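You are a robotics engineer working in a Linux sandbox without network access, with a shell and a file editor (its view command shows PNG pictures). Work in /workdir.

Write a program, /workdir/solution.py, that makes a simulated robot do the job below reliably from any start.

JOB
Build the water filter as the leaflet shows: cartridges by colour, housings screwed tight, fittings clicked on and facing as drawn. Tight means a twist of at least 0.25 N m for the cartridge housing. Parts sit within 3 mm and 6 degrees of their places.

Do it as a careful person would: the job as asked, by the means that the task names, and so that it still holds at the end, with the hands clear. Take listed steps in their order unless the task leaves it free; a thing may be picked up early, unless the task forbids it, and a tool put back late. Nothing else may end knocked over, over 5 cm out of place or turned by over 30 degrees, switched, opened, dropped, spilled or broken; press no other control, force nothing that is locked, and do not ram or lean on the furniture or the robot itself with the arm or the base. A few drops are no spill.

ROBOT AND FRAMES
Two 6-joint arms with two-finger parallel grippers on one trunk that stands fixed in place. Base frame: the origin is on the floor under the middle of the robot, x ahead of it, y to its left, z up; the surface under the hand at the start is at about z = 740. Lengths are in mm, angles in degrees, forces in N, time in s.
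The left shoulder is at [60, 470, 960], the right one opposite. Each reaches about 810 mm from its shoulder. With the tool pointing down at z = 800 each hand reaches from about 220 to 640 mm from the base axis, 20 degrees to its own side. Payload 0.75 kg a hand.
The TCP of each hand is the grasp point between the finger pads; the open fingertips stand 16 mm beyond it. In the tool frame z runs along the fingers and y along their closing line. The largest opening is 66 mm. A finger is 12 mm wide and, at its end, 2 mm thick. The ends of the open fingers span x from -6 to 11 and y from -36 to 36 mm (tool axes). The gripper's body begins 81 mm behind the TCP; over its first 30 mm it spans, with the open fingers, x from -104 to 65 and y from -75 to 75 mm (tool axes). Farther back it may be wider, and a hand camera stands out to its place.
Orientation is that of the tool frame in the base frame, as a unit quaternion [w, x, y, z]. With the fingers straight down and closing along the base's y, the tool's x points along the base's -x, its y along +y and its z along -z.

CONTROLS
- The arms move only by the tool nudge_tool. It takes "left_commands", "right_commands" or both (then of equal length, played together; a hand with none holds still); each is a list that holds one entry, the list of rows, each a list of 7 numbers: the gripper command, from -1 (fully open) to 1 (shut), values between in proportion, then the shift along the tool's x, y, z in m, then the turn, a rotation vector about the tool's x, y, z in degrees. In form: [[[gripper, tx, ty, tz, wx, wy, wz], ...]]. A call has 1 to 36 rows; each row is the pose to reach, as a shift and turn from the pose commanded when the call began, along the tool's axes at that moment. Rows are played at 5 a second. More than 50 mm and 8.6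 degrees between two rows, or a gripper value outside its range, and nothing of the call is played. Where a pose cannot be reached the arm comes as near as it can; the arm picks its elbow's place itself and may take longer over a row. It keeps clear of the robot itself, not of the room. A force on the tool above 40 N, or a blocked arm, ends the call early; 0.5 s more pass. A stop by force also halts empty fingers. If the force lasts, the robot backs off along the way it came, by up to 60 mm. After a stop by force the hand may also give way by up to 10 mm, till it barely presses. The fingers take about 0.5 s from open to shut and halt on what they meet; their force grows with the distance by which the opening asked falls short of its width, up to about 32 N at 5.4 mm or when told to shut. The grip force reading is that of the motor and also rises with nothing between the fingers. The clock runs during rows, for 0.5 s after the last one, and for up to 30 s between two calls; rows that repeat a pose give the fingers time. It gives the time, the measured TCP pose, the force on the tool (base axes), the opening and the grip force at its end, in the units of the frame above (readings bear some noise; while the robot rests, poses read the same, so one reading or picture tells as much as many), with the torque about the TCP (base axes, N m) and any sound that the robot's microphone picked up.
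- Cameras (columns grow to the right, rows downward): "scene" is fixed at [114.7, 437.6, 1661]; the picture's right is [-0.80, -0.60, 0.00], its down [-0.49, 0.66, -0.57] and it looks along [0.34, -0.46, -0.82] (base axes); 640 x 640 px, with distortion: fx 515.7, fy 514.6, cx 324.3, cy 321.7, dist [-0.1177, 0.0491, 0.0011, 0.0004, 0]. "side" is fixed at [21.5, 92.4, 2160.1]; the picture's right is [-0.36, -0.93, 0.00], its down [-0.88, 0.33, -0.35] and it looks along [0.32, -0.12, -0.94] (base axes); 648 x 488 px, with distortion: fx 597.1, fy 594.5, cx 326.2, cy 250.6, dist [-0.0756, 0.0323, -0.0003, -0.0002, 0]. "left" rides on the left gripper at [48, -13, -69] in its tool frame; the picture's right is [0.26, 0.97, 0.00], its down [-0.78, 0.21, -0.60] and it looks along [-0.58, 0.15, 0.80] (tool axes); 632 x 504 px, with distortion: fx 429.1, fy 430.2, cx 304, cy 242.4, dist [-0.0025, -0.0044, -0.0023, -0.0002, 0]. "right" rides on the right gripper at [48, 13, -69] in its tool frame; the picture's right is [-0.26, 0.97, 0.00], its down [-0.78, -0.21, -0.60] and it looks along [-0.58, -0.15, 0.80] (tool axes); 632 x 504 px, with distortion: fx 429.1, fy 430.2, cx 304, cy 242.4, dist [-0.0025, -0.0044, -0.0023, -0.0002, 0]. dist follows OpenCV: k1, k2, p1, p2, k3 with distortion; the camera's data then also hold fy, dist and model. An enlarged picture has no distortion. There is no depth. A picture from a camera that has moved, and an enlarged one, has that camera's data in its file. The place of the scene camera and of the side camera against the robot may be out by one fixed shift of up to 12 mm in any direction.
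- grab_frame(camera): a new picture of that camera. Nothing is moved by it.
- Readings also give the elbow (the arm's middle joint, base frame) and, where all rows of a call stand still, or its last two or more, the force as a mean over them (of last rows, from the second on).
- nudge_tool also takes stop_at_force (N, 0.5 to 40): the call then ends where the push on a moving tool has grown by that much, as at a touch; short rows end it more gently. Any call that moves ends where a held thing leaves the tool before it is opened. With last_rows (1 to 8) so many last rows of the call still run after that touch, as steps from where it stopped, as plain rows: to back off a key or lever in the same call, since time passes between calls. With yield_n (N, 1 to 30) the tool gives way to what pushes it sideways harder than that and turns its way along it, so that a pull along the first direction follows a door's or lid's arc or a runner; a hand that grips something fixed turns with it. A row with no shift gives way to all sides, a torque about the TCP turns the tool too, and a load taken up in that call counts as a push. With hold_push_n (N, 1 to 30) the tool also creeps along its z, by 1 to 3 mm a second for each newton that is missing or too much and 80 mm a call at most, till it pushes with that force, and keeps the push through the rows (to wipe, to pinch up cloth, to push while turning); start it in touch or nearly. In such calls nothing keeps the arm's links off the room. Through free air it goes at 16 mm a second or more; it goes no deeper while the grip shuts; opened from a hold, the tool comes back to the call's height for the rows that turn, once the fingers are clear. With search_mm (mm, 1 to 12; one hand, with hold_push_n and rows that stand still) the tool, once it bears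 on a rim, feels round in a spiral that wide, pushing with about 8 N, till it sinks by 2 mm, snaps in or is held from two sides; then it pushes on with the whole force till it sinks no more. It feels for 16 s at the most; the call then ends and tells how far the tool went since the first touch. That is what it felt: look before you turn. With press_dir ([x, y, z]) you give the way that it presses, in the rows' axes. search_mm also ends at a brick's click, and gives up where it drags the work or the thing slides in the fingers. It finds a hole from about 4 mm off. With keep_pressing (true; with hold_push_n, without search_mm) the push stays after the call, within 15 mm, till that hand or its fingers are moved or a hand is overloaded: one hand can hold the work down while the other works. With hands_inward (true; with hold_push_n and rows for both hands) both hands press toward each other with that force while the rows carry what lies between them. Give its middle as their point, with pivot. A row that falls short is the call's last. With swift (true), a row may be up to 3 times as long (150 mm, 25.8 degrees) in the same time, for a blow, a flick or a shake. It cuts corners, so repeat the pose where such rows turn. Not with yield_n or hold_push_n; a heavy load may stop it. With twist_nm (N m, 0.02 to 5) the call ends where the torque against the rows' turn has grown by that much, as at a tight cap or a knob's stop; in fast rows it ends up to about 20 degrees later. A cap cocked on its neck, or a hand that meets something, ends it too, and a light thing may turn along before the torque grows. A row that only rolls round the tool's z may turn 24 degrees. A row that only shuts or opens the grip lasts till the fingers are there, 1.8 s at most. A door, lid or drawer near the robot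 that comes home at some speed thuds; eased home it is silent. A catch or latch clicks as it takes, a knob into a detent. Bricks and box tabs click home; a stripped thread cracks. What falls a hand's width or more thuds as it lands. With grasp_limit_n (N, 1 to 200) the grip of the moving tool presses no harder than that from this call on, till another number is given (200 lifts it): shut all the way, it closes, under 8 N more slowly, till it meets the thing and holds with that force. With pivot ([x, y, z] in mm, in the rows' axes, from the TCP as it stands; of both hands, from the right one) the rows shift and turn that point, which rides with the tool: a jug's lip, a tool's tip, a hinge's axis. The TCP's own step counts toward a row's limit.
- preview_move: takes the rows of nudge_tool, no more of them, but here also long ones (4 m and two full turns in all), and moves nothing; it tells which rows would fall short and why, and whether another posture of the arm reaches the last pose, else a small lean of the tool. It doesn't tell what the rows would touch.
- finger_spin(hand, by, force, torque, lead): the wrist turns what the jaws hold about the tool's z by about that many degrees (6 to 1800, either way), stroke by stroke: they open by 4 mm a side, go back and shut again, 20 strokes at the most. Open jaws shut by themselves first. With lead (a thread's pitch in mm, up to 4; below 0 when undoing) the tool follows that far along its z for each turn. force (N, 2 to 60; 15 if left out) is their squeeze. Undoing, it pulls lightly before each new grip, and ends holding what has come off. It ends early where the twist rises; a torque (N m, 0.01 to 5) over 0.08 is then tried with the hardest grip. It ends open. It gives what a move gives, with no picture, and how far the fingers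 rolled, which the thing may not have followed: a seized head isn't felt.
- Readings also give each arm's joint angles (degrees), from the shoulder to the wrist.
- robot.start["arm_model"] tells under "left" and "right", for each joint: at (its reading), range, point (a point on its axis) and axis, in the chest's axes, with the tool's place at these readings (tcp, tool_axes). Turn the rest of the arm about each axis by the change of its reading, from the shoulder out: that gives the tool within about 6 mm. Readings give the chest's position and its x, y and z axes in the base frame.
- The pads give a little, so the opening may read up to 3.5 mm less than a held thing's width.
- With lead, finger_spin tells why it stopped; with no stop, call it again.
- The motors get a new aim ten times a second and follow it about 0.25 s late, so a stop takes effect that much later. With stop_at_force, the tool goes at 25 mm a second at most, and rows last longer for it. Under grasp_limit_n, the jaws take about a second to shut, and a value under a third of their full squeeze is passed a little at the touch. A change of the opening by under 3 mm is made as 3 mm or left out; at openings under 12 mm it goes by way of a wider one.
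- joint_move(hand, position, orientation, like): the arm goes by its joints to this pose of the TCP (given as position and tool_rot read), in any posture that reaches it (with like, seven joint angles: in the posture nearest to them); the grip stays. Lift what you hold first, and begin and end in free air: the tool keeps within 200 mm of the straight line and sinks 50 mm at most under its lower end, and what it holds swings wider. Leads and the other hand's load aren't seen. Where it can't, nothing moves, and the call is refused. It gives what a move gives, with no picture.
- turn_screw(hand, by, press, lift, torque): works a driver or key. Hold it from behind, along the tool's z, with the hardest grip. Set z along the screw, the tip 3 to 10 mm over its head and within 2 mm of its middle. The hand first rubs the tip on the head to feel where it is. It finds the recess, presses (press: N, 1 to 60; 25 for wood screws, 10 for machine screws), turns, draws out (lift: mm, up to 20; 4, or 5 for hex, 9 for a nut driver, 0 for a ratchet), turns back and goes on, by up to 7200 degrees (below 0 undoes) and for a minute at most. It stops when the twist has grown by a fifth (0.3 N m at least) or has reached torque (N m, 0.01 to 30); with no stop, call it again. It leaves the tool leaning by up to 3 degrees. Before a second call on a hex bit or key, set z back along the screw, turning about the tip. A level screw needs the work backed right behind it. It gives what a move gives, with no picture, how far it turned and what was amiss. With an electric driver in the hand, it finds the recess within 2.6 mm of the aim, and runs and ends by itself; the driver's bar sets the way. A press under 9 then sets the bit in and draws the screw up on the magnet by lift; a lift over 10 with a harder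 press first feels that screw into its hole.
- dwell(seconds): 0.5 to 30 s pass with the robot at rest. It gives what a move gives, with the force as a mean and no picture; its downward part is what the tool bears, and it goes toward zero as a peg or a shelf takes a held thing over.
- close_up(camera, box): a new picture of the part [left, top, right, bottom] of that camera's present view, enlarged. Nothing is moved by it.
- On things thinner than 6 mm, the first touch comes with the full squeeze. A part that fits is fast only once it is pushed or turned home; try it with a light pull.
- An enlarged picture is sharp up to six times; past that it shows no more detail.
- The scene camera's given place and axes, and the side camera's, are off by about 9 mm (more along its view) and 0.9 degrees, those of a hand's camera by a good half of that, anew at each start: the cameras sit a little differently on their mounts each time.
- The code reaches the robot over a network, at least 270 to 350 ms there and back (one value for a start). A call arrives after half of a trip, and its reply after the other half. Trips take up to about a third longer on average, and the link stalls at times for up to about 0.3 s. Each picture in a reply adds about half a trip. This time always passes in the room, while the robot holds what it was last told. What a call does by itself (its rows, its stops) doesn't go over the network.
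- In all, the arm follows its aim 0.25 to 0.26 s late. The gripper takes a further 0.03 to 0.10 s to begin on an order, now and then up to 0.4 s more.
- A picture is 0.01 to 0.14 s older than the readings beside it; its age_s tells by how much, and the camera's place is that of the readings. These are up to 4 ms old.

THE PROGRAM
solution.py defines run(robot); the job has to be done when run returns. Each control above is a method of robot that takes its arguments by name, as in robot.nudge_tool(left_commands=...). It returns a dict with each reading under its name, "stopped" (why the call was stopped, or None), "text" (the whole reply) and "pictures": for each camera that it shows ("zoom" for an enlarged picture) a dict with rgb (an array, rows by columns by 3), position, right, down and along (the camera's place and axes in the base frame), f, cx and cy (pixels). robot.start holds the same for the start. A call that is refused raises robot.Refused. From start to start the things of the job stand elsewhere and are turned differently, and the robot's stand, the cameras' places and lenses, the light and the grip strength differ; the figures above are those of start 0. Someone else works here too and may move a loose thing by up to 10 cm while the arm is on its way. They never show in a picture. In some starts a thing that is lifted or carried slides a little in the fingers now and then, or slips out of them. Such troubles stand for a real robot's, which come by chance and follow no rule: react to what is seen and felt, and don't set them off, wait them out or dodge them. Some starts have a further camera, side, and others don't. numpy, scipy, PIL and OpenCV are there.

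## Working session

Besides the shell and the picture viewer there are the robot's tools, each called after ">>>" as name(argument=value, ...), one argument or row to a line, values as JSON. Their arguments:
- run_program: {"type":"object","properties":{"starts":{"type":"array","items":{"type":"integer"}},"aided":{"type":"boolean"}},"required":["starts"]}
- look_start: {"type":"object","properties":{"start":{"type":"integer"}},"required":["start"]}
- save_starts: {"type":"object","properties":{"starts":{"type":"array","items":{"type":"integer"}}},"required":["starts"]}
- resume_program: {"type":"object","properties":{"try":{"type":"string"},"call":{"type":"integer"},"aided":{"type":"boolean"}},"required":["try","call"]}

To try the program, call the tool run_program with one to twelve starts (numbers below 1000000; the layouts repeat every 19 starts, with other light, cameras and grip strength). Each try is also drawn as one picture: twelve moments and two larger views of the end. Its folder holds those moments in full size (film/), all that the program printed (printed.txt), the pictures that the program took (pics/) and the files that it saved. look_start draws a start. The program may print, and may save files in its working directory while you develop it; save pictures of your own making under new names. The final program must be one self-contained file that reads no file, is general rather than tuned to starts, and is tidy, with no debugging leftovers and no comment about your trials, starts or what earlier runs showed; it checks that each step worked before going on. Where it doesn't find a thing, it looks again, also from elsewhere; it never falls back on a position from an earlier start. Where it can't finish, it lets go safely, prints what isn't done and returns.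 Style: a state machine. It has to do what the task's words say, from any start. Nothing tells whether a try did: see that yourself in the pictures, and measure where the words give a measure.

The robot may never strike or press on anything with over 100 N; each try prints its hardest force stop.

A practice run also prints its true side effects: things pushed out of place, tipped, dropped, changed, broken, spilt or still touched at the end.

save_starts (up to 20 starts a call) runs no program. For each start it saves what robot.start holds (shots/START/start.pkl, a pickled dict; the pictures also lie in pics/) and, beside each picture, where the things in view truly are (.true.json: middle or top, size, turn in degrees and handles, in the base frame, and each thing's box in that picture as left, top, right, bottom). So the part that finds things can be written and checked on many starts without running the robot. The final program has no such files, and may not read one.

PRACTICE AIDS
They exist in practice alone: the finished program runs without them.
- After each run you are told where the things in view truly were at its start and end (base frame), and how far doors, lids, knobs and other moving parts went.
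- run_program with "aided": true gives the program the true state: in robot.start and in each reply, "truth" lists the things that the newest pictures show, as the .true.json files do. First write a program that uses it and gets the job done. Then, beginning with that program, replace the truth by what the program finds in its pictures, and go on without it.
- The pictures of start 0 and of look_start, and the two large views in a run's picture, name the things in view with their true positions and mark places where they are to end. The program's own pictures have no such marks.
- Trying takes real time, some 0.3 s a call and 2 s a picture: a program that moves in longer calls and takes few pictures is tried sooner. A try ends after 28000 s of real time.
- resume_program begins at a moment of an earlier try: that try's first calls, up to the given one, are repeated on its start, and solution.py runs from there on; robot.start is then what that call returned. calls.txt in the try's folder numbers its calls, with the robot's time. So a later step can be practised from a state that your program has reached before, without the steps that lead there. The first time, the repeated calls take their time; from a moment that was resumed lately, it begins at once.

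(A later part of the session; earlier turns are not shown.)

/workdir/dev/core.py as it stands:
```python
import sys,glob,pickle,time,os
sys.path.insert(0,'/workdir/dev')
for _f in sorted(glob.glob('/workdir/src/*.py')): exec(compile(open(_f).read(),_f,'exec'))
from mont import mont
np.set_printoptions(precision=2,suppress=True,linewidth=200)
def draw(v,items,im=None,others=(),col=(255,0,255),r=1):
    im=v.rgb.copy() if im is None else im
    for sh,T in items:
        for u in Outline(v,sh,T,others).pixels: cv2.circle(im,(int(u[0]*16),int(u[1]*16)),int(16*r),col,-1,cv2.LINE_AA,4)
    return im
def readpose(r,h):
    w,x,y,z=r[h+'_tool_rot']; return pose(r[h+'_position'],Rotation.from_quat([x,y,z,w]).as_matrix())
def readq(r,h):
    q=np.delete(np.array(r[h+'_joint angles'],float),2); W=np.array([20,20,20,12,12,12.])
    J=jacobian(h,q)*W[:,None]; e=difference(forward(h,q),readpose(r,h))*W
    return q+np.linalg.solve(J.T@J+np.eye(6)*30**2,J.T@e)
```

```bash
cd /workdir && cat src/h_world.py && cat dev/tr.sh && for r in 75 77 78; do echo "=== $r"; dev/tr.sh 052_start$r | cut -c1-220 | tail -40; done
```

```text
# ---------------------------------------------------------------- what is where

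KIT = ["base", "leaflet", "rack", "seal", "housing", "plug", "cap", "gauge", "strainer", "resin", "carbon",
       "sediment", "elbow", "faucet", "stand", "collar"]
FIXTURES = {"base", "leaflet", "rack", "stand"}
FLOORS = {"seal": (0, 24), "faucet": (0, 7)}
STANDING = np.array([0.01, 0.01, 2, 8, 8, 0.01])
PINNED = np.array([0.5, 0.5, 0.3, 0.15, 0.15, 0.01])
LYING = np.array([0.01, 0.01, 0.1, 0.03, 0.03, 0.01])


def judge(views, kind, T, others, reach=0.0, turns=(0,)):
    """Fits a resting thing in the views that show it best; its quality is the mean of their own fits.
    One view does not tell the height and the tilt of the faucet's thin tube."""
    shape = SHAPES[kind]
    stiffness = STANDING if (len(views) == 1 if kind == "faucet" else abs(T[2, 2]) > 0.99) else LYING
    centre = apply(T, shape.centre)
    views = [view for view in views if view.inside(view.pixels(centre), -shape.size * view.scale(centre) / 2)]
    outlines = [Outline(view, shape, T, others) for view in views]
    worth = [len(o) ** 2 / o.whole * np.sqrt(o.view.scale(centre)) for o in outlines]
    views = [views[i] for i in np.argsort(worth)[::-1][:4] if worth[i] > 0.3 * max(worth)]
    if views and reach:
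        T = search(views, shape, T, reach, (0,) if kind in ROUND and abs(T[2, 2]) > 0.99 else turns, others, 1)[0][1]
    fit = fit_pose(views, shape, T, stiffness, others, reach=6, rounds=5)
    if fit.quality > 0.15:
        fit = fit_pose(views, shape, fit.pose, stiffness, others, anchor=T, rounds=4)
        fits = [fit_pose([view], shape, fit.pose, np.full(6, 0.3), others, reach=3, rounds=3) for view in views]
        fit.seen = sum(own.seen for own in fits)
        fit.quality = sum(own.quality * own.seen for own in fits) / (fit.seen + 0.1)
    return fit


def tipped(views, kind, T, others, tilt, floor):
    """The best fit of a thing that is tipped from a pose, because one side of it rests on something."""
    shape = SHAPES[kind]
    poses = [moved(T, np.r_[0, 0, 0, axis * tilt], apply(T, shape.centre)) for axis in round_z(*range(0, 360, 60))]
    return best(judge(views, kind, shape.lowered(P, floor), others, tilt / 2) for P in poses)


def rocked(views, kind, fit, others):
    """A poor fit of a lying thing tried again with the thing tipped a little."""
    if fit.pose[2, 2] > 0.9 or not 0.35 < fit.quality < 0.75:
        return fit
    other = tipped(views, kind, fit.pose, others, 9, TABLE)
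    return other if other.quality > fit.quality + 0.03 else fit


def resting_near(views, kind, point, others):
    """The best fit of a thing that rests in any way near a point of a level top."""
    return best(judge(views, kind, shifted(rest, point), others, 25, range(0, 360, 10)) for rest in RESTS[kind])


def colouring(views, shape, T, others):
    """How well a shape at a pose has its colours."""
    marks = np.concatenate([view.shows(shape, T, others) for view in views])
    return marks.sum() / (len(marks) + 1)


def facing(views, shape, place, others):
    """The fit of a thing that stands on a pin, where it may have turned any way and may lean a little."""
    poses = place @ pose(R=about(2, np.arange(0, 360, 5))) @ np.array([np.eye(4), LEANING])[:, None]
    scores = np.array([[search(views, shape, T, 2.5, (0,), others, 1)[0][0] for T in row] for row in poses])
    peaks = scores * (scores >= np.roll(scores, 1, 1)) * (scores >= np.roll(scores, -1, 1))
    fits = []
    for T in poses.reshape(-1, 4, 4)[np.argsort(-peaks, None)[:6]]:
        T = fit_pose(views, shape, T, PINNED, others, reach=6, pivot=Z * 7).pose
        own = [fit_pose([view], shape, T, PINNED, others, reach=3, rounds=5, pivot=Z * 7) for view in views]
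        sure = np.array([fit.quality ** 2 / (np.linalg.inv(fit.information + np.diag(PINNED))[5, 5] + 0.3) for fit in own])
        turn = sure @ [difference(T, fit.pose)[5] for fit in own] / (sure.sum() + 1e-6)
        seen = sum(fit.seen for fit in own)
        fits.append(Fit(turned(T, turn), sum(fit.quality * fit.seen for fit in own) / (seen + 0.1), seen))
    return max(fits, key=lambda fit: (fit.quality - 0.35) * fit.seen / len(views) + 0.3 * colouring(views, shape, fit.pose, others))


class Thing:
    """A thing of the kit; it has no pose while it is lost or held, and a seat once it is mounted."""

    def __init__(self, kind):
        self.kind, self.shape = kind, SHAPES[kind]
        self.pose = self.seat = None
        self.travel = 0.0

    @property
    def centre(self):
        return apply(self.pose, self.shape.centre)


class World:
    """The things on the table, as far as they are known."""

    def __init__(self):
        self.things = [Thing(kind) for kind in KIT for _ in range(COUNTS.get(kind, 1))]
        self.base = self.things[0]
        self.inland = None

    @property
    def surveyed(self):
        return self.inland is not None

    def of(self, kind):
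        return [thing for thing in self.things if thing.kind == kind]

    def known(self, *but):
        return [thing for thing in self.things if thing.pose is not None and thing not in but]

    def loose(self, *but):
        return [thing for thing in self.known(*but) if not thing.seat and thing.kind not in FIXTURES]

    def missing(self):
        return {thing for thing in self.things if thing.pose is None}

    def others(self, *but):
        return [(thing.shape, thing.pose) for thing in self.known(*but)]

    def move_base(self, T):
        self.base.pose = levelled(T, TABLE)
        for thing in self.known():
            if thing.seat:
                thing.pose = thing.seat.pose(self.base.pose)

    def overlaps(self, shape, T):
        points = apply(T, shape.marks[::3, :3])
        return any((other.distance(apply(inverse(P), points)) < -1).mean() > 0.12 for other, P in self.others()
                   if norm(apply(P, other.centre) - apply(T, shape.centre)) < other.size + shape.size)

    def covers(self, thing):
        """The loose things that lie on a thing."""
        points = apply(thing.pose, thing.shape.cloud)
        return [other for other in self.loose(thing) if other.centre[2] > thing.centre[2] - 6
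                and other.shape.hides(apply(inverse(other.pose), points),
                                      apply(inverse(other.pose), thing.centre + Z * 1e5), 0).any()]

    def locate_base(self, views):
        """Follows the base if it has been pushed."""
        fit = judge(views, "base", self.base.pose, self.others(self.base), 12, range(-4, 5, 2))
        if fit.seen > 0.3:
            base = fit.pose if fit.quality > 0.5 else spot_base(views)
            if base is not None and norm(difference(self.base.pose, base) * [1, 1, 0, 0, 0, 3]) > 1.5:
                self.move_base(base)

    def locate_stand(self, views):
        """Follows the faucet's stand likewise; if it is not near its place, it is lost."""
        stand = self.of("stand")[0]
        if stand.pose is not None:
            fit = judge(views, "stand", stand.pose, self.others(stand), 15)
            if fit.seen > 0.7:
                stand.pose = levelled(fit.pose, TABLE) if fit.quality > 0.4 else None

    def review(self, views):
        """Brings all things up to date; one that is not in its place is lost."""
        self.locate_base(views)
        self.locate_stand(views)
        for thing in self.loose():
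            fit = judge(views, thing.kind, thing.pose, self.others(thing))
            if fit.seen > 0.7:
                thing.pose = fit.pose if fit.quality > 0.45 else None

    def find(self, views, anywhere=False, least=0.48):
        """Looks over the table for things that have no pose; with anywhere, also on the base and the rack."""
        overhead = Overhead(views)
        if not self.surveyed:
            self.inland = overhead.table(self.base.pose[:3, 3])
        explained = set(self.of("rack") + [self.base] * anywhere)
        for kind in KIT * 2:
            wanted = [thing for thing in self.of(kind) if thing.pose is None]
            if wanted:
                for thing in set(self.known()) - explained:
                    overhead.explain(thing.shape, thing.pose)
                    explained.add(thing)
                for fit in self.sightings(overhead, kind, len(wanted), anywhere):
                    if wanted and fit.quality > least and not self.overlaps(SHAPES[kind], fit.pose):
                        thing = wanted.pop()
                        thing.pose = rocked(views, kind, fit, self.others()).pose
                        if kind == "faucet" and thing.pose[2, 2] > 0.9:
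                            thing.travel = STAND_PIN

    def sightings(self, overhead, kind, count, anywhere):
        """Fits of a kind of thing at its likeliest places, best first."""
        free = PLACES[..., 0] > self.base.pose[0, 3] + 100 if kind == "leaflet" else self.inland > 20
        floors = [(TABLE + height, free) for height in FLOORS.get(kind, (0,))]
        for host, height in ((self.base, DECK), (self.of("rack")[0], 16)):
            if anywhere and kind not in FIXTURES and host.pose is not None:
                level = np.dstack([PLACES, np.full(free.shape, TABLE + 8)])
                floors.append((TABLE + height, host.shape.distance(apply(inverse(host.pose), level)) < 0))
        rests = [1, 2] if kind == "faucet" else range(len(RESTS[kind]))
        reach, more = 18 if kind in ("faucet", "stand") else 5, 9 if kind == "faucet" else 5
        guesses = [guess for rest in rests for floor, where in floors
                   for guess in overhead.candidates(kind, rest, more + count, where, floor)]
        guesses = [(score, T) for score, T in guesses if score > 0.15 and not self.overlaps(SHAPES[kind], T)]
        guesses.sort(key=lambda guess: -guess[0])
        stand = self.of("stand")[0].pose
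        if kind == "faucet" and stand is not None:
            guesses[1:1] = [(0.5, stand @ ON_STAND @ pose(R=about(2, turn)) @ LEANING) for turn in range(0, 360, 20)]
        fits = [(score, judge(overhead.views, kind, T, self.others(), reach, range(-15, 16, 5)))
                for score, T in guesses[:5 * more] if score > 0.4 * guesses[0][0]]
        if anywhere and kind not in FIXTURES and all(fit.quality < 0.7 for _, fit in fits):
            raised = [(*guess, floor) for rest in rests for floor, where in floors
                      for guess in overhead.candidates(kind, rest, 2, where, floor + 10)]
            leaning = [(score, tipped(overhead.views, kind, T, self.others(), 22, floor))
                       for score, T, floor in sorted(raised, key=lambda guess: -guess[0])[:4] if score > 0.15]
            fits += [(score, fit) for score, fit in leaning if fit.quality > 0.62 and fit.seen > 1]
        fits.sort(key=lambda pair: -pair[1].quality - 0.3 * pair[0] - 0.08 * (pair[1].pose[2, 2] > 0.99))
        return [fit for _, fit in fits]


class Terrain:
    """Height maps of the things and the robot's deck, widened by four margins; beside the table may be walls."""

    def __init__(self, world, *but, more=()):
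        height = np.full(np.multiply(PLACES.shape[:2], 2), 0 if world.surveyed else 130, np.float32)
        for shape, T in [*world.others(*but), *more]:
            points = apply(T, shape.cloud)
            rows, columns = cells(np.array([points.min(0) - 2, points.max(0) + 4]), 2)
            patch = height[slice(*rows), slice(*columns)]
            if patch.size:
                places = (np.moveaxis(np.indices(patch.shape), 0, -1) + [rows[0], columns[0]]) * CELL / 2 + CORNER
                places = np.c_[places.reshape(-1, 2), np.full(patch.size, TABLE)]
                into = inverse(T)
                top = shape.crossing(apply(into, places), apply(into, places.mean(0) + Z * 1e5), 0) * 1e5
                np.maximum(patch, top.reshape(patch.shape), out=patch, casting="unsafe")
        along = world.inland[60:120].any(0) if world.surveyed else abs(PLACES[0, :, 1]) < 640
        beside = cv2.dilate(np.uint8(along)[None], np.ones((1, 19)))[0] == 0
        beside[[0, -1]] = True
        height[np.repeat(PLACES[:, 0, 0] < 188, 2)] = 110
        height[:, np.repeat(beside, 2)] = 900
        self.maps = TABLE + np.array([cv2.dilate(height, cv2.getStructuringElement(cv2.MORPH_ELLIPSE, (size, size)))
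                                      for size in (3, 5, 11, 21)])
        self.room = cv2.distanceTransform(np.uint8(height == 0), cv2.DIST_L2, 5) * CELL / 2

    def gap(self, points, margin):
        """How far points are above the map of a margin."""
        return points[..., 2] - self.maps[(margin, *cells(points, 2))]
#!/bin/bash
# tr.sh RUN : troubles, finds, mishaps and transfers in short
grep -h "TROUBLE\|  find\|MISHAP\|TRANSFER\|GIVEUP" /workdir/runs/$1*/log.txt | sed 's/  */ /g;s/^ //;s/\[ /[/g;s/\.0,/,/g;s/\.0\]/]/g;s/TRANSFER //' | cut -d' ' -f1,3- | cut -c1-${2:-120} | awk '{k=$2 $3 $4 $5 $6 $7; if(k!=last && k!=l2) print; l2=last; last=k}'
=== 75
528 housing right from [627. -424. 767.] tilt 90 at 55 lean 30 w 50.5 -> SEAT [487. -73. 779.] tilt 0 lean 60 cost 2.1
633 housing right from [669. -234. 767.] tilt 91 at 57 lean 44 w 50.5 -> SEAT [468. 94. 778.] tilt 0 lean 70 cost 7.2
637 MISHAP pick the housing is not where it was
653 find [('housing', None)]
717 MISHAP search the housing is not found
807 find [('housing', [684, -232, 766])]
807 housing right from [684. -232. 766.] tilt 91 at 9 lean 31 w 55.4 -> table [549. -484. 768.] tilt 90 lean 10 cost 11.
824 housing right from [496. -505. 766.] tilt 90 at 55 lean 20 w 50.5 -> SEAT [468. 94. 778.] tilt 0 lean 70 cost 3.9
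830 TROUBLE drop housing
835 MISHAP carry let fall
939 find [('housing', [584, -230, 796])]
939 housing right from [584. -230. 796.] tilt 0 at 95 lean 40 w 55.0 -> SEAT [468. 94. 778.] tilt 0 lean 40 cost 2.6
1056 elbow left from [609. 107. 753.] tilt 90 at 22 lean 33 w 44.0 -> table [404. 429. 755.] tilt 90 lean 36 cost 12.2
1073 elbow left from [401. 451. 754.] tilt 91 at 13 lean 41 w 31.0 -> table [520. 495. 740.] tilt 0 lean 50 cost 5.7
1089 elbow left from [521. 488. 762.] tilt 0 at 26 lean 10 w 31.0 -> SEAT [486. 164. 770.] tilt 0 lean 10 cost 0.1
1095 TROUBLE drop elbow
1100 MISHAP carry let fall
1117 find [('elbow', [702, 462, 752])]
1117 elbow left from [702. 462. 752.] tilt 91 at 13 lean 41 w 31.0 -> table [509. 484. 740.] tilt 0 lean 50 cost 7.2
1134 elbow left from [518. 489. 763.] tilt 0 at 26 lean 10 w 31.0 -> SEAT [486. 164. 770.] tilt 0 lean 10 cost 0.1
1179 gauge right from [322. -274. 750.] tilt 97 at 13 lean 14 w 26.0 -> table [408. -132. 755.] tilt 96 lean 15 cost 10.
1186 TROUBLE drop gauge
1191 MISHAP carry let fall
1206 find [('gauge', [269, -242, 751])]
1206 gauge right from [269. -242. 751.] tilt 96 at 45 lean 37 w 42.0 -> table [336. 16. 740.] tilt 0 lean 60 cost 7.3
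1223 gauge left from [338. 22. 773.] tilt 0 at 44 lean 10 w 16.2 -> SEAT [426. 157. 770.] tilt 0 lean 10 cost 0.1
1267 collar right from [428. -226. 744.] tilt 1 at 9 lean 9 w 35.6 -> SEAT [524. -137. 770.] tilt 0 lean 10 cost 1.0
1292 collar right from [358. -445. 743.] tilt 1 at 8 lean 20 w 35.6 -> SEAT [464. -145. 770.] tilt 0 lean 20 cost 1.2
1315 faucet right from [397. -327. 816.] tilt 6 at 40 lean 6 w 10.8 -> SEAT [524. -137. 779.] tilt 0 lean 10 cost 0.9
1321 TROUBLE drop faucet
1327 MISHAP carry let fall
1342 find [('faucet', None)]
1406 find [('faucet', [430, -209, 751])]
1406 faucet right from [430. -209. 751.] tilt 96 at 39 lean 39 w 10.8 -> SEAT [524. -137. 779.] tilt 0 lean 60 cost 3.3
1436 faucet right from [528. -164. 846.] tilt 1 at 80 lean 20 w 10.8 -> SEAT [524. -137. 779.] tilt 0 lean 20 cost 1.2
1460 cap right from [554. -316. 752.] tilt 0 at 12 lean 20 w 29 -> SEAT [464. -145. 779.] tilt 0 lean 20 cost 0.3
1466 TROUBLE drop cap
1471 MISHAP carry let fall
1486 find [('cap', [587, -304, 754])]
1486 cap right from [587. -304. 754.] tilt 92 at 12 lean 52 w 29 -> SEAT [464. -145. 779.] tilt 0 lean 40 cost 2.5
=== 77
313 housing right from [697. -486. 766.] tilt 90 at 54 lean 35 w 50.5 -> SEAT [476. -117. 778.] tilt 0 lean 55 cost 2.1
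408 housing right from [544. -433. 766.] tilt 90 at 55 lean 30 w 50.5 -> SEAT [479. -202. 779.] tilt 0 lean 60 cost 2.1
415 TROUBLE drop housing
420 MISHAP carry let fall
437 find [('housing', [537, -455, 767])]
437 housing right from [537. -455. 767.] tilt 90 at 54 lean 35 w 50.5 -> SEAT [476. -196. 779.] tilt 0 lean 55 cost 2.1
535 elbow left from [371. -123. 753.] tilt 89 at 13 lean 41 w 31.0 -> table [415. 356. 740.] tilt 0 lean 50 cost 7.4
542 TROUBLE drop elbow
547 MISHAP carry let fall
563 find [('elbow', [395, -215, 753])]
563 elbow right from [395. -215. 753.] tilt 90 at 22 lean 17 w 44.0 -> table [391. -132. 755.] tilt 90 lean 16 cost 13.4
582 elbow left from [368. -128. 752.] tilt 90 at 13 lean 42 w 31.0 -> table [401. 356. 740.] tilt 0 lean 50 cost 6.8
602 elbow left from [410. 352. 762.] tilt 0 at 26 lean 20 w 31.0 -> SEAT [494. 35. 770.] tilt 0 lean 20 cost 0.3
670 gauge left from [295. -109. 751.] tilt 96 at 46 lean 30 w 42.0 -> table [368. 420. 740.] tilt 0 lean 70 cost 10.1
688 gauge left from [368. 420. 772.] tilt 0 at 44 lean 10 w 16.2 -> SEAT [434. 31. 770.] tilt 0 lean 10 cost 0.1
694 TROUBLE drop gauge
699 MISHAP carry let fall
716 find [('gauge', None)]
781 find [('gauge', [461, 328, 763])]
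781 gauge left from [461. 328. 763.] tilt 104 at 45 lean 52 w 42.0 -> table [408. 352. 740.] tilt 0 lean 54 cost 8.2
785 MISHAP pick the gauge is not where it was
886 find [('gauge', None)]
886 MISHAP search the gauge is not found
892 faucet right from [509. -548. 749.] tilt 96 at 16 lean 46 w 32.0 -> STAND [453. -434. 750.] tilt 0 lean 50 cost 9.5
935 find [('gauge', None)]
998 MISHAP search the gauge is not found
1099 GIVEUP gauge
1099 collar right from [290. -270. 745.] tilt 0 at 9 lean 20 w 35.6 -> SEAT [511. -268. 770.] tilt 0 lean 20 cost 0.8
1124 collar right from [318. -439. 745.] tilt 0 at 9 lean 20 w 35.6 -> SEAT [451. -271. 770.] tilt 0 lean 20 cost 0.8
1150 faucet right from [431. -421. 816.] tilt 1 at 40 lean 10 w 10.8 -> SEAT [511. -268. 779.] tilt 0 lean 10 cost 0.5
1156 TROUBLE drop faucet
1162 MISHAP carry let fall
1179 find [('faucet', [373, -398, 752])]
1179 faucet right from [373. -398. 752.] tilt 97 at 39 lean 27 w 10.8 -> SEAT [511. -268. 779.] tilt 0 lean 70 cost 3.7
1211 faucet right from [513. -296. 845.] tilt 0 at 52 lean 0 w 10.8 -> SEAT [511. -268. 779.] tilt 0 lean 0 cost 0.5
1228 cap right from [352. -188. 753.] tilt 0 at 12 lean 15 w 29 -> SEAT [451. -271. 779.] tilt 0 lean 15 cost 0.6
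1237 TROUBLE drop cap
1242 MISHAP carry let fall
1259 find [('cap', [385, -141, 753])]
1259 cap right from [385. -141. 753.] tilt 0 at 12 lean 15 w 29 -> SEAT [451. -271. 779.] tilt 0 lean 15 cost 0.6
=== 78
454 housing right from [602. -253. 767.] tilt 90 at 57 lean 10 w 50.5 -> table [628. -545. 768.] tilt 90 lean 0 cost 9.6
463 TROUBLE drop housing
468 MISHAP carry let fall
484 find [('housing', None)]
547 MISHAP search the housing is not found
553 faucet right from [382. -119. 751.] tilt 97 at 40 lean 47 w 10.8 -> STAND [505. -327. 750.] tilt 0 lean 50 cost 10.2
596 find [('housing', None)]
660 MISHAP search the housing is not found
865 GIVEUP housing
865 elbow right from [358. -332. 754.] tilt 90 at 12 lean 0 w 31.0 -> table [336. -150. 755.] tilt 90 lean 1 cost 12.6
872 TROUBLE drop elbow
877 MISHAP carry let fall
893 find [('elbow', [403, -232, 754])]
893 elbow right from [403. -232. 754.] tilt 89 at 13 lean 41 w 31.0 -> table [372. -51. 740.] tilt 0 lean 50 cost 7.7
910 elbow left from [377. -42. 762.] tilt 0 at 26 lean 20 w 31.0 -> SEAT [567. 152. 770.] tilt 0 lean 20 cost 0.4
960 gauge right from [419. 13. 751.] tilt 96 at 45 lean 44 w 42.0 -> table [416. 44. 740.] tilt 0 lean 54 cost 7.5
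977 gauge left from [418. 48. 772.] tilt 0 at 44 lean 0 w 16.2 -> SEAT [507. 153. 770.] tilt 0 lean 0 cost 0.6
987 TROUBLE drop gauge
992 MISHAP carry let fall
1009 find [('gauge', [410, 3, 751])]
1009 gauge right from [410. 3. 751.] tilt 96 at 45 lean 40 w 42.0 -> table [416. 44. 740.] tilt 0 lean 62 cost 8.9
1030 gauge left from [416. 46. 772.] tilt 0 at 44 lean 10 w 16.2 -> SEAT [507. 153. 770.] tilt 0 lean 10 cost 0.1
1084 collar right from [413. -87. 745.] tilt 0 at 8 lean 20 w 35.6 -> SEAT [562. -152. 770.] tilt 0 lean 20 cost 0.8
1114 collar right from [321. -57. 745.] tilt 0 at 9 lean 20 w 35.6 -> SEAT [502. -151. 770.] tilt 0 lean 20 cost 0.8
1137 faucet right from [478. -328. 817.] tilt 0 at 80 lean 20 w 10.8 -> SEAT [562. -152. 779.] tilt 0 lean 20 cost 1.4
1144 TROUBLE drop faucet
1150 MISHAP carry let fall
1164 find [('faucet', [366, -321, 751])]
1164 faucet right from [366. -321. 751.] tilt 96 at 39 lean 38 w 10.8 -> STAND [507. -328. 750.] tilt 0 lean 60 cost 10.
1173 MISHAP carry stopped in row 7 (right hand): the held thing left the tool; the commanded pose is now the measured on
1243 find [('faucet', [402, -287, 752])]
1243 faucet right from [402. -287. 752.] tilt 96 at 40 lean 48 w 10.8 -> STAND [506. -328. 750.] tilt 0 lean 50 cost 10.
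1285 faucet right from [532. -312. 817.] tilt 0 at 80 lean 20 w 10.8 -> SEAT [562. -152. 779.] tilt 0 lean 20 cost 1.4
1319 faucet right from [562. -179. 845.] tilt 1 at 80 lean 20 w 10.8 -> SEAT [562. -152. 779.] tilt 0 lean 20 cost 1.6
1343 MISHAP choose there is no way to move the cap
1358 find [('cap', [662, -4, 752])]
1428 find [('cap', [662, -4, 752]), ('resin', [326, 403, 783])]
1529 find [('cap', [662, -3, 752])]
1632 find [('cap', [662, -3, 751])]
1637 GIVEUP cap
```

```bash
cd /workdir && dev/tr.sh 052_start75 | cut -c1-200 | head -30; ls runs/052_start75 | head -80; cat dev/t40.py; cat dev/lk.py
```

```text
71 housing right from [539. -253. 796.] tilt 0 at 95 lean 25 w 55.0 -> SEAT [478. 10. 778.] tilt 0 lean 25 cost 0.6
81 TROUBLE drop housing
86 MISHAP carry let fall
100 find [('housing', None), ('housing', None)]
162 find [('housing', None), ('housing', [663, -234, 767])]
162 MISHAP search the housing is not found
168 faucet right from [412. -445. 754.] tilt 88 at 40 lean 39 w 10.8 -> STAND [426. -346. 750.] tilt 0 lean 50 cost 8.8
215 find [('housing', None)]
280 MISHAP search the housing is not found
487 GIVEUP housing
487 cap right from [626. -17. 752.] tilt 0 at 21 lean 45 w 29 -> table [552. -316. 740.] tilt 0 lean 45 cost 9.0
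504 housing right from [622. -428. 767.] tilt 90 at 55 lean 25 w 50.5 -> SEAT [487. -73. 779.] tilt 0 lean 65 cost 2.2
510 TROUBLE drop housing
512 MISHAP pick the housing is slipping from the fingers
528 find [('housing', [627, -424, 767])]
528 housing right from [627. -424. 767.] tilt 90 at 55 lean 30 w 50.5 -> SEAT [487. -73. 779.] tilt 0 lean 60 cost 2.1
633 housing right from [669. -234. 767.] tilt 91 at 57 lean 44 w 50.5 -> SEAT [468. 94. 778.] tilt 0 lean 70 cost 7.2
637 MISHAP pick the housing is not where it was
653 find [('housing', None)]
717 MISHAP search the housing is not found
807 find [('housing', [684, -232, 766])]
807 housing right from [684. -232. 766.] tilt 91 at 9 lean 31 w 55.4 -> table [549. -484. 768.] tilt 90 lean 10 cost 11.
824 housing right from [496. -505. 766.] tilt 90 at 55 lean 20 w 50.5 -> SEAT [468. 94. 778.] tilt 0 lean 70 cost 3.9
830 TROUBLE drop housing
835 MISHAP carry let fall
939 find [('housing', [584, -230, 796])]
939 housing right from [584. -230. 796.] tilt 0 at 95 lean 40 w 55.0 -> SEAT [468. 94. 778.] tilt 0 lean 40 cost 2.6
1056 elbow left from [609. 107. 753.] tilt 90 at 22 lean 33 w 44.0 -> table [404. 429. 755.] tilt 90 lean 36 cost 12.2
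1073 elbow left from [401. 451. 754.] tilt 91 at 13 lean 41 w 31.0 -> table [520. 495. 740.] tilt 0 lean 50 cost 5.7
1089 elbow left from [521. 488. 762.] tilt 0 at 26 lean 10 w 31.0 -> SEAT [486. 164. 770.] tilt 0 lean 10 cost 0.1
c0071.pkl
c0092.pkl
c0100.pkl
c0168.pkl
c0206.pkl
c0215.pkl
c0286.pkl
c0384.pkl
c0487.pkl
c0504.pkl
c0520.pkl
c0528.pkl
c0633.pkl
c0645.pkl
c0653.pkl
c0723.pkl
c0807.pkl
c0824.pkl
c0842.pkl
c0939.pkl
c1056.pkl
c1073.pkl
c1089.pkl
c1108.pkl
c1117.pkl
c1134.pkl
c1179.pkl
c1198.pkl
c1206.pkl
c1223.pkl
c1267.pkl
c1292.pkl
c1315.pkl
c1334.pkl
c1342.pkl
c1406.pkl
c1436.pkl
c1460.pkl
c1478.pkl
c1486.pkl
calls.txt
film
film.png
find0069.pkl
find0100.pkl
find0162.pkl
find0215.pkl
find0280.pkl
find0379.pkl
find0482.pkl
find0528.pkl
find0653.pkl
find0717.pkl
find0807.pkl
find0939.pkl
find1117.pkl
find1206.pkl
find1342.pkl
find1406.pkl
find1486.pkl
fr.pkl
log.txt
looks.pkl
p0071scene.jpg
p0075obs_housing.jpg
p0083look_housing.jpg
p0100chk_housing.jpg
p0162chk_housing.jpg
p0172obs_faucet.jpg
p0177look_faucet.jpg
p0179look_faucet.jpg
p0181look_faucet.jpg
p0185look_faucet.jpg
p0189look_faucet.jpg
p0206pin_faucet.jpg
p0215chk_housing.jpg
p0280chk_housing.jpg
p0379chk_housing.jpg
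p0482chk_housing.jpg
p0491obs_cap.jpg
from lk import *
def show(run,n,kind,out):
    views,W,args=finds(run,n); miss=[t for t in W.of(kind) if t.pose is None]
    W.find(views,*args); t=miss[0]; print(run,n,kind,None if t.pose is None else (t.centre.round(1),'tilt',angle(t.pose[:3,2],Z).round(1),'axis',t.pose[:3,2].round(2),'y',t.pose[:3,1].round(2),judge(views,kind,t.pose,W.others(t)).quality))
    c=t.centre; ims=[]
    for v in sorted(views,key=lambda v:-v.scale(c)*v.inside(v.pixels(c),40))[:4]:
        u=v.pixels(c); r=int(max(t.shape.size*1.8,45)*v.scale(c)); K=320/(2*r)
        M=np.float32([[K,0,160-K*u[0]],[0,K,160-K*u[1]]]); im=cv2.warpAffine(v.rgb,M,(320,320),flags=cv2.INTER_CUBIC)
        for p in Outline(v,t.shape,t.pose,W.others(t)).pixels: p=(p-u)*K+160; cv2.circle(im,(int(p[0]*16),int(p[1]*16)),14,(255,0,255),-1,cv2.LINE_AA,4)
        ims.append(im)
    out.append(np.hstack(ims))
if __name__=='__main__':
    out=[]; a=sys.argv[1:]
    for k in range(0,len(a),3): show(a[k],int(a[k+1]),a[k+2],out)
    cv2.imwrite('/workdir/v/a.png',np.vstack(out)[...,::-1])
from core import *
def looks(run):
    out={}
    for L in pickle.load(open(glob.glob(f'/workdir/runs/{run}*/looks.pkl')[0],'rb')):
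        T=L['pose']; v=View(dict(rgb=cv2.imdecode(L['jpg'],1)[...,::-1],f=L['focal'][0],fy=L['focal'][1],cx=L['middle'][0],cy=L['middle'][1],dist=L['lens'],position=T[:3,3],right=T[:3,0],down=T[:3,1],along=T[:3,2]),L.get('wood'))
        v.screens=[(hand_shape(L['hand'],round(L['width'])) if L.get('far') else fingers_shape(round(L['width'])),L['tool'])]; v.L=L; out[L['n']]=v
    return out
def ckpt(run,n):
    d=pickle.load(open(glob.glob(f'/workdir/runs/{run}*/c{n:04d}.pkl')[0],'rb')); arms={}
    for a in d['arms']:
        arm=arms[a['hand']]=Arm.__new__(Arm); arm.__dict__=dict(a)
    W=World(); W.inland=d['inland']; seats=leaflet(d['base0'])
    for t,(P,tr,k) in zip(W.things,d['things']):
        t.pose,t.travel=P,tr
        if k is not None: t.seat=min((s for s in seats if s.kind==k[0]),key=lambda s:norm(s.local[:3,3]-k[1][:3,3])); t.seat.thing=t
    return arms,W,seats
def touching(run,c,n):
    arms,W,_=ckpt(run,c)
    for h,k,t,a0,aims,q0,q,ok,F,M in pickle.load(open(glob.glob(f'/workdir/runs/{run}*/fr.pkl')[0],'rb')):
        if k==n:
            T=arms[h].tool_at(q); P=np.vstack([s.surface(4.) for s in hand_shape(h,60).solids]); Q=apply(T,P); print('tcp',T[:3,3],'z',T[:3,2],'x',T[:3,0])
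            print('table',(Q[:,2].min()-TABLE).round(1),P[Q[:,2].argmin()])
            for th in W.known():
                d=th.shape.distance(apply(inverse(th.pose),Q))
                if d.min()<25: print(th.kind,d.min().round(1),'tool pt',P[d.argmin()].round(),'world',Q[d.argmin()].round())
            return T,W
def finds(run,n=None):
    f=sorted(glob.glob(f'/workdir/runs/{run}*/find*.pkl'))[0] if n is None else glob.glob(f'/workdir/runs/{run}*/find{n:04d}.pkl')[0]
    d=pickle.load(open(f,'rb')); views=[]
    for L in d['views']:
        L.setdefault('wood',wood_tint(cv2.imread(f"{os.path.dirname(f)}/pics/000_{L['hand']}.png")[...,::-1]))
        T=L['pose']; v=View(dict(rgb=cv2.imdecode(L['jpg'],1)[...,::-1],f=L['focal'][0],fy=L['focal'][1],cx=L['middle'][0],cy=L['middle'][1],dist=L['lens'],position=T[:3,3],right=T[:3,0],down=T[:3,1],along=T[:3,2]),L.get('wood'))
        v.screens=[(fingers_shape(w),P) for w,P in L['screens']]; views.append(v)
    W=World(); W.inland=d['inland']
    for t,(k,P) in zip(W.things,d['things']): t.pose=P
    return views,W,d['args']
def unpack(L):
    T=L['pose']; v=View(dict(rgb=cv2.imdecode(L['jpg'],1)[...,::-1],f=L['focal'][0],fy=L['focal'][1],cx=L['middle'][0],cy=L['middle'][1],dist=L['lens'],position=T[:3,3],right=T[:3,0],down=T[:3,1],along=T[:3,2]),L.get('wood'))
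    v.screens=[(fingers_shape(w),P) for w,P in L['screens']]; return v
```

```bash
cd /workdir && cat dev/h.py
```

```text
# ---- dev harness
import pickle, os, time, json, sys, traceback
np.set_printoptions(precision=1,suppress=True,linewidth=220,legacy='1.25')
CFG=json.load(open('/workdir/dev/cfg.json')); CFG.update(CFG.get(os.getcwd().split('start')[-1],{}))
LOGF=open('log.txt','a'); DEV={'n':0,'t':0,'p':0,'last':None}
def log(*a): print(f"{DEV['n']:4d} {DEV['t']:5.0f}",*a,file=LOGF,flush=True)
def overlay(v,items,name,others=()):
    im=v.rgb.copy()
    for (sh,T),col in zip(items,((255,0,255),(0,255,255),(255,255,0))):
        for u in Outline(v,sh,T,others).pixels: cv2.circle(im,(int(u[0]*16),int(u[1]*16)),14,col,-1,cv2.LINE_AA,4)
    cv2.imwrite(f"p{DEV['n']:04d}{name}.jpg",im[...,::-1],[cv2.IMWRITE_JPEG_QUALITY,88])
class Counted:
    def __init__(s,robot): s.r=robot; s.start=robot.start; s.Refused=robot.Refused
    def __getattr__(s,k):
        def f(**a):
            r=getattr(s.r,k)(**a); DEV['n']+=1; DEV['t']=r.get('time',DEV['t'])
            if 'truth' in r and r['truth']: DEV['truth']=r['truth']
            if 'left_position' in r:
                DEV['last']=r
                extra=[l[:200] for l in r['text'].split('\n') if (not l.startswith(('left','right','time','chest','truth','stop')) or 'reach' in l) and l.strip()]
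                if k=='nudge_tool' and (extra or r['stopped']): log('   !!',r['stopped'] or '',*extra)
            return r
        return f
def snapshot(job):
    w=job.worker; W=job.world
    return dict(n=DEV['n'],t=DEV['t'],arms=[{k:v for k,v in a.__dict__.items() if k!='rig'} for a in w.arms],arm=w.arms.index(w.arm),
        scene=[dict(rgb=v.rgb[:16,:16],f=v.focal[0],fy=v.focal[1],cx=v.middle[0],cy=v.middle[1],dist=v.lens,position=v.eye,right=v.pose[:3,0],down=v.pose[:3,1],along=v.pose[:3,2],size=v.size,wood=v.wood,known=w.scene_known) for v in [w.rig.scene]][0],
        things=[(t.pose,t.travel,(t.seat.kind,t.seat.local,t.seat.thing is t) if t.seat else None) for t in W.things],inland=W.inland,base0=DEV.get('base0'),kinds=[s.kind for s in job.seats],last=getattr(job,'last_place',None))
def restore(robot,d):
    job=Job.__new__(Job); w=Worker.__new__(Worker); rig=Rig.__new__(Rig); rig.robot=robot; rig.clicked=False; rig.scene=View(d['scene']); rig.scene.size=d['scene']['size']; rig.scene.wood=d['scene'].get('wood',np.float32([.23,-.37,5])); rig.arms={}
    for a in d['arms']:
        arm=rig.arms[a['hand']]=Arm.__new__(Arm); arm.__dict__={'doubt':3.0,'wood':np.float32([.23,-.37,5]),**a,'rig':rig}
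    R=Rig; globals()['Rig']=lambda robot: rig
    job.__init__(robot); globals()['Rig']=R
    job.worker.scene_known=d['scene']['known']; job.worker.arm=job.worker.arms[d['arm']]; W=job.world; W.inland=d['inland']; DEV.update(n=d['n'],t=d['t'],base0=d['base0']); job.last_place=d['last']
    job.seats=leaflet(d['base0'])
    for t,(P,tr,k) in zip(W.things,d['things']):
        t.pose,t.travel=P,tr
        if k is not None: t.seat=min((s for s in job.seats if s.kind==k[0]),key=lambda s:norm(s.local[:3,3]-k[1][:3,3])); t.seat.thing=t if len(k)<3 or k[2] else None
    return job
def patch(cls,name):
    def deco(f):
        old=getattr(cls,name)
        def new(self,*a,**k): return f(old,self,*a,**k)
        new.__name__=name; setattr(cls,name,new)
    return deco
_best=best; _fit=fit_pose; _judge=judge; LAST={}
def fit_pose(*a,**k):
    f=_fit(*a,**k); LAST.setdefault('fits',[]).append(f); return f
def judge(*a,**k):
    f=_judge(*a,**k); LAST.setdefault('judged',[]).append(f); return f
def top(key):
    fs=LAST.pop(key,[]); return (_best(fs),len(fs)) if fs else (Fit(np.eye(4)),0)
FR=[]; LOOKS=[]
@patch(Arm,'send')
def _(old,s,aims,**o):
    a0,q0=s.aim.copy(),s.q.copy(); ok=False
    try: old(s,aims,**o); ok=True
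    finally: FR.append((s.hand,DEV['n'],DEV['t'],a0,np.array(aims),q0,s.q.copy(),ok,s.force,s.torque))
@patch(Arm,'look')
def _(old,s,*a):
    LAST.clear(); LAST['view']=v=old(s,*a); w=DEV.get('worker')
    if w and w.world.surveyed: LOOKS.append(dict(n=DEV['n'],hand=s.hand,pose=v.pose,tool=s.tool,width=s.width,jpg=cv2.imencode('.jpg',v.rgb[...,::-1],[cv2.IMWRITE_JPEG_QUALITY,97])[1],wood=v.wood,focal=v.focal,middle=v.middle,lens=v.lens,things=[(t.kind,t.pose) for t in w.world.things],load=(w.load.kind,w.load_pose) if w.load else None))
    return v
@patch(Rig,'overlook')
def _(old,r,*a):
    LAST.clear(); LAST['view']=v=old(r,*a); w=DEV.get('worker'); s=w.arm
    LOOKS.append(dict(n=DEV['n'],far=True,hand=s.hand,pose=v.pose,tool=s.tool,width=s.width,jpg=cv2.imencode('.jpg',v.rgb[...,::-1],[cv2.IMWRITE_JPEG_QUALITY,97])[1],wood=v.wood,focal=v.focal,middle=v.middle,lens=v.lens,things=[(t.kind,t.pose) for t in w.world.things],load=(w.load.kind,w.load_pose) if w.load else None))
    return v
_cs=calibrate_scene
def calibrate_scene(rig,base,oth):
    T=rig.scene.pose; ok=_cs(rig,base,oth); f=LAST['fits'][-1]; log(f'scene {ok} q{f.quality:.2f} s{f.seen:.2f}',difference(T,rig.scene.pose)); overlay(LAST['view'],[(SHAPES['base'],f.pose)],'scene'); return ok
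@patch(Worker,'observe')
def _(old,s,thing,T):
    try: return old(s,thing,T)
    finally:
        fs=LAST.get('judged',[])+LAST.get('fits',[]); f,n=top('judged'); f=([g for g in fs if g.pose is thing.pose]+[f])[0]; log(f'  observe {thing.kind} q{f.quality:.2f} s{f.seen:.2f} n{n}',difference(T,f.pose,thing.shape.centre)); overlay(LAST['view'],[(thing.shape,f.pose)],'obs_'+thing.kind)
@patch(Worker,'observe_on_pin')
def _(old,s,thing,host,local):
    try: return old(s,thing,host,local)
    finally:
        f,vs,P=LAST.pop('facing',(None,0,0))
        if f:
            log(f'  PIN {thing.kind} q{f.quality:.2f} s{f.seen:.2f}',difference(P,f.pose)); ims=[]
            for v in vs:
                im=v.rgb.copy()
                for u in Outline(v,thing.shape,f.pose,s.world.others(thing)).pixels: cv2.circle(im,(int(u[0]*16),int(u[1]*16)),11,(255,0,255),-1,cv2.LINE_AA,4)
                ims.append(im[:380,110:510])
            cv2.imwrite(f"p{DEV['n']:04d}pin_{thing.kind}.jpg",np.hstack(ims)[...,::-1])
_facing=facing
def facing(views,shape,P,oth):
    f=_facing(views,shape,P,oth); LAST['facing']=(f,views,P); return f
@patch(Worker,'press_seal')
def _(old,s,seal,local,F):
    high=unit(seal.pose[:3,2]*[-1,-1,0]); old(s,seal,local,F); T=s.arm.tool@pose(Z*BACK); log(f'  pressed F{F} {s.arm.hand} lean {angle(T[:3,2],-Z):.0f} line {angle(T[:3,1],high):.0f}',apply(T,TIP)-(s.world.base.pose@local)[:3,3],FR[-2][8])
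@patch(Worker,'centre_seal')
def _(old,s,seal,local):
    M=(s.world.base.pose@local)[:3,3]; out=unit((seal.pose[:3,3]-M)*[1,1,0]); old(s,seal,local); T=s.arm.tool_at(FR[-3][6]); log(f'  centred {s.arm.hand} lean {angle(T[:3,2],-Z):.0f} line {angle(T[:3,1],out):.0f} finger r {33+(apply(T,TIP)-M)@out:.1f}',apply(T,TIP)-M,FR[-3][8])
@patch(Worker,'press_top')
def _(old,s,thing,local):
    try: old(s,thing,local)
    finally:
        top=apply(s.world.base.pose@local,Z*thing.shape.cloud[:,2].max()); k=max(range(len(FR)-7,len(FR)),key=lambda k:FR[k][8][2]); T=s.arm.tool_at(FR[k][6])
        log(f'  topped {thing.kind} {s.arm.hand} lean {angle(T[:3,2],-Z):.0f} click {s.rig.clicked}',apply(T,TIP)-top,FR[k][8])
@patch(Worker,'regard_load')
def _(old,s,view):
    P=s.load_pose; LAST.pop('fits',0)
    try: return old(s,view)
    finally:
        q=LAST['fits'][0].quality; f,n=top('fits'); log(f'  load {s.load.kind} q{q:.2f}'+(f'/{f.quality:.2f}' if n>1 else ''),f's{f.seen:.2f}',difference(P,s.load_pose),'w',s.arm.width); overlay(view,[(s.load.shape,s.load_pose)],'look_'+s.load.kind)
@patch(Worker,'regard_host')
def _(old,s,view,host):
    P=host.pose; LAST.pop('fits',0)
    try: return old(s,view,host)
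    finally:
        f,n=top('fits'); log(f'  host {host.kind} q{f.quality:.2f} s{f.seen:.2f} n{n}',difference(P,f.pose))
        if s.load: overlay(view,[(s.load.shape,s.load_pose),(host.shape,f.pose)],'look_'+s.load.kind,s.world.others(host)+[(s.load.shape,s.load_pose)])
@patch(Worker,'line_up')
def _(old,s,host,local):
    T=old(s,host,local); log('  rel',difference(T,s.load_pose)); return T
@patch(Worker,'bring')
def _(old,s,T,shift,*a):
    n=DEV['n']; old(s,T,shift,*a); log('  bring',shift,'miss',difference(shifted(T,shift),s.load_pose),'n',DEV['n']-n)
@patch(Worker,'lower')
def _(old,s,T,h,force=0.0):
    try: old(s,T,h,force)
    finally: log(f'  lower {h:.1f} F{force}',difference(T,s.load_pose),'F',s.arm.force,'w',s.arm.width)
@patch(Arm,'jaws')
def _(old,s,w,*a,**k):
    T=s.tool; old(s,w,*a,**k); log(f'  jaws {w} -> {s.width}',difference(T,s.tool,TIP)[:3])
@patch(Worker,'push_home')
def _(old,s,T,F):
    r=old(s,T,F)
    if CFG.get('probe'):
        a=s.arm; a.relax(); H=a.tool; c=s.load_pose[:3,3]
        for d in (8,-8,0):
            a.glide(moved(H,np.r_[0,0,0,0,0,d],c),free=False); log('   twist',d,difference(H,a.tool)[3:],a.torque*100); s.regard_load(a.look())
        a.glide(H,push=Z*5); log('   pull',difference(H,a.tool)[:3],a.force); a.glide(H,free=False)
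    return r
@patch(Worker,'turn')
def _(old,s,tools,pace,tw):
    n=len(tw); r=old(s,tools,pace,tw); log('  turn',r,(np.array(tw[n:])*100).round().astype(int),'F',s.arm.force,'lean',angle(tools[0,:3,2],-Z).round(),tools[0,:3,3],s.arm.tool[:3,3]-tools[0,:3,3]); return r
@patch(Arm,'seek')
def _(old,s):
    T=s.tool; old(s); log('  SEEK',difference(T,s.tool)[:3])
@patch(Worker,'poise_seal')
def _(old,s,local):
    n=DEV['n']; old(s,local); log('  poised',difference(s.world.base.pose@local,s.load_pose),DEV['n']-n,s.arm.force)
@patch(Worker,'inspect')
def _(old,s,views,thing,T,rel):
    f,ok=old(s,views,thing,T,rel); log(f'  check {thing.kind} {ok} q{f.quality:.2f} s{f.seen:.2f}',difference(T,f.pose)); overlay(views[-1],[(thing.shape,f.pose)],'chk_'+thing.kind,s.world.others(thing)); return f,ok
@patch(World,'locate_base')
def _(old,s,views):
    T=s.base.pose; LAST.pop('judged',0); old(s,views); f,n=top('judged'); log(f'  locate q{f.quality:.2f} s{f.seen:.2f}',difference(T,f.pose),'moved' if s.base.pose is not T else '')
@patch(Job,'pick')
def _(old,s):
    t=s.transfer; log(f"TRANSFER {s.thing.kind} {t.arm.hand} from",s.thing.centre.round(),f'tilt {angle(s.thing.pose[:3,2],Z):.0f} at {apply(t.hold,TIP*.7)[2]:.0f} lean {angle((t.source@t.hold)[:3,2],-Z):.0f} w {t.width} ->','SEAT' if t.places is s.goal else 'STAND' if t.places.host else 'table',t.poses[0,:3,3].round(),f'tilt {angle(t.poses[0,:3,2],Z):.0f} lean {angle((t.poses[0]@t.hold)[:3,2],-Z):.0f} cost {t.cost:.1f}')
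    return old(s)
RNG=np.random.default_rng(int(os.getcwd().split('start')[-1].split('_')[0])+CFG.get('seed',0)); HAD=set()
TALLS={*STATIONS,'housing','gauge','elbow','faucet'}
@patch(Worker,'lift')
def _(old,s):
    job=DEV['job']; DEV['drop']=False; kind=s.load.kind; key=(job.seat.kind,*job.seat.local[:2,3])
    if CFG.get('trouble') and key not in HAD and kind in CFG.get('troubled',[kind]) and (job.transfer.places is job.goal or RNG.random()<0.5):
        HAD.add(key); way=CFG['trouble']
        if way=='mix': way='slide' if kind in TALLS and RNG.random()<0.5 else 'drop'
        log('TROUBLE',way,kind)
        if way=='slide':
            a=s.arm; w=a.width; a.jaws(job.transfer.opening); a.settle(shifted(a.tool,Z*15),within=(1.5,1.5),way=Z); a.jaws(0,SQUEEZE.get(kind,200.),6)
            s.load.travel-=15
        else: DEV['drop']=True
    return old(s)
@patch(Worker,'carry')
def _(old,s,t):
    if DEV.pop('drop',0):
        a=s.arm; a.follow(ascent(a.hand,a.q,a.tool[2,3]+RNG.uniform(30,80))[1:]); a.jaws(min(a.width+RNG.uniform(4,12),OPEN)); a.jaws(0,SQUEEZE.get(s.load.kind,200.),6); raise Mishap('let fall')
    return old(s,t)
def pack(v): return dict(pose=v.pose,screens=[(round(v.arm.width),v.screens[0][1])],hand=v.arm.hand,q=v.q,jpg=cv2.imencode('.jpg',v.rgb[...,::-1],[cv2.IMWRITE_JPEG_QUALITY,97])[1],wood=v.wood,focal=v.focal,middle=v.middle,lens=v.lens)
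@patch(World,'find')
def _(old,s,views,*a):
    pickle.dump(dict(views=[pack(v) for v in views],things=[(t.kind,t.pose) for t in s.things],inland=s.inland,args=a),open(f"find{DEV['n']:04d}.pkl",'wb'))
    miss=[t for t in s.things if t.pose is None]; old(s,views,*a)
    if len(miss)<10: log('  find',[(t.kind,None if t.pose is None else t.centre.round().tolist()) for t in miss])
@patch(Job,'survey')
def _(old,s):
    r=old(s); DEV['base0']=s.world.base.pose
    log('found',[(t.kind,None if t.pose is None else t.centre.round().tolist()) for t in s.world.things]); [log(a.hand,a.errors) for a in s.worker.arms]; return r
def audit(job):
    w,W=job.worker,job.world; ims=[]
    for kinds in (('faucet','cap'),('gauge','elbow')):
        ths=[t for t in W.things if t.kind in kinds and t.seat]
        if not ths: continue
        c=ths[0].centre; w.use(min(w.arms,key=lambda a:norm(SHOULDER[a.hand]-c))); views=w.look_round(c,4)
        B=_judge(views,'base',W.base.pose,W.others(W.base)).pose
        for t in ths:
            T=t.seat.pose(B); f=_facing(views,t.shape,T,W.others(t)) if t.kind!='cap' else _fit(views,t.shape,T,np.full(6,.05),W.others(t)); log(f'AUDIT {t.kind} q{f.quality:.2f} s{f.seen:.2f}',difference(T,f.pose))
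        for v in views:
            im=v.rgb.copy()
            for t in ths:
                for u in Outline(v,t.shape,t.seat.pose(B),W.others(t)).pixels: cv2.circle(im,(int(u[0]*16),int(u[1]*16)),11,(255,0,255),-1,cv2.LINE_AA,4)
            ims.append(im[:340,130:500])
    if ims: cv2.imwrite('audit.jpg',np.vstack([np.hstack(ims[k:k+4]) for k in range(0,len(ims)-3,4)])[...,::-1]); w.travel(PARK)
def run(robot):
    robot=Counted(robot); log(os.getcwd())
    if CFG.get('resume'):
        job=restore(robot,pickle.load(open(CFG['resume'],'rb'))); job.survey=job.choose
    else: job=Job(robot)
    DEV['worker']=job.worker; DEV['job']=job
    for name in [n for n in 'survey search choose pick carry set_down mount tighten check recover finish press release locate push accept'.split() if hasattr(job,n)]:
        def wrapped(f=getattr(job,name),name=name):
            if name=='choose':
                if CFG.get('kinds'):
                    job.seats.sort(key=lambda s:s.kind not in CFG['kinds'])
                    if job.mishaps>=5 and job.waiting:
                        s=job.waiting[0]; th=[t for t in job.world.of(s.kind) if not t.seat]; t=([t for t in th if t.pose is None]+[job.thing]*(job.thing in th)+th)[0]
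                        log('GIVEUP',s.kind); print('GIVEUP',s.kind); job.seat,job.thing=s,t; job.accept()
                    if all(s.thing for s in job.seats if s.kind in CFG['kinds']): return None
                pickle.dump(snapshot(job),open(f"c{DEV['n']:04d}.pkl",'wb'))
                if sum(bool(s.thing) for s in job.seats)>=CFG.get('seats',99) or DEV.get('mis',0)>=CFG.get('mishaps',99): return None
            t0=time.process_time()
            if name=='tighten': log('TIGHTEN')
            if name in ('search','recover','press','push'): log(name.upper())
            try: return f()
            except ValueError: log('MISHAP',traceback.format_exc()); DEV['mis']=DEV.get('mis',0)+1; raise
            except Mishap as m: log('MISHAP',name,m); DEV['mis']=DEV.get('mis',0)+1; raise
            finally:
                if time.process_time()-t0>5: log('  cpu',name,round(time.process_time()-t0))
        setattr(job,name,wrapped)
    if CFG.get('resume'): job.survey=job.choose
    try: job.run()
    except Exception: log(traceback.format_exc()); print(traceback.format_exc()[-300:])
    try:
        if CFG.get('audit',1): audit(job)
    except Exception: log(traceback.format_exc())
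    pickle.dump(FR,open('fr.pkl','wb')); pickle.dump(LOOKS,open('looks.pkl','wb'))
    log('END seated',sum(bool(s.thing) for s in job.seats),'mishaps',DEV.get('mis',0)); print('seated',sum(bool(s.thing) for s in job.seats),'of',len(job.seats),'calls',DEV['n'])
```

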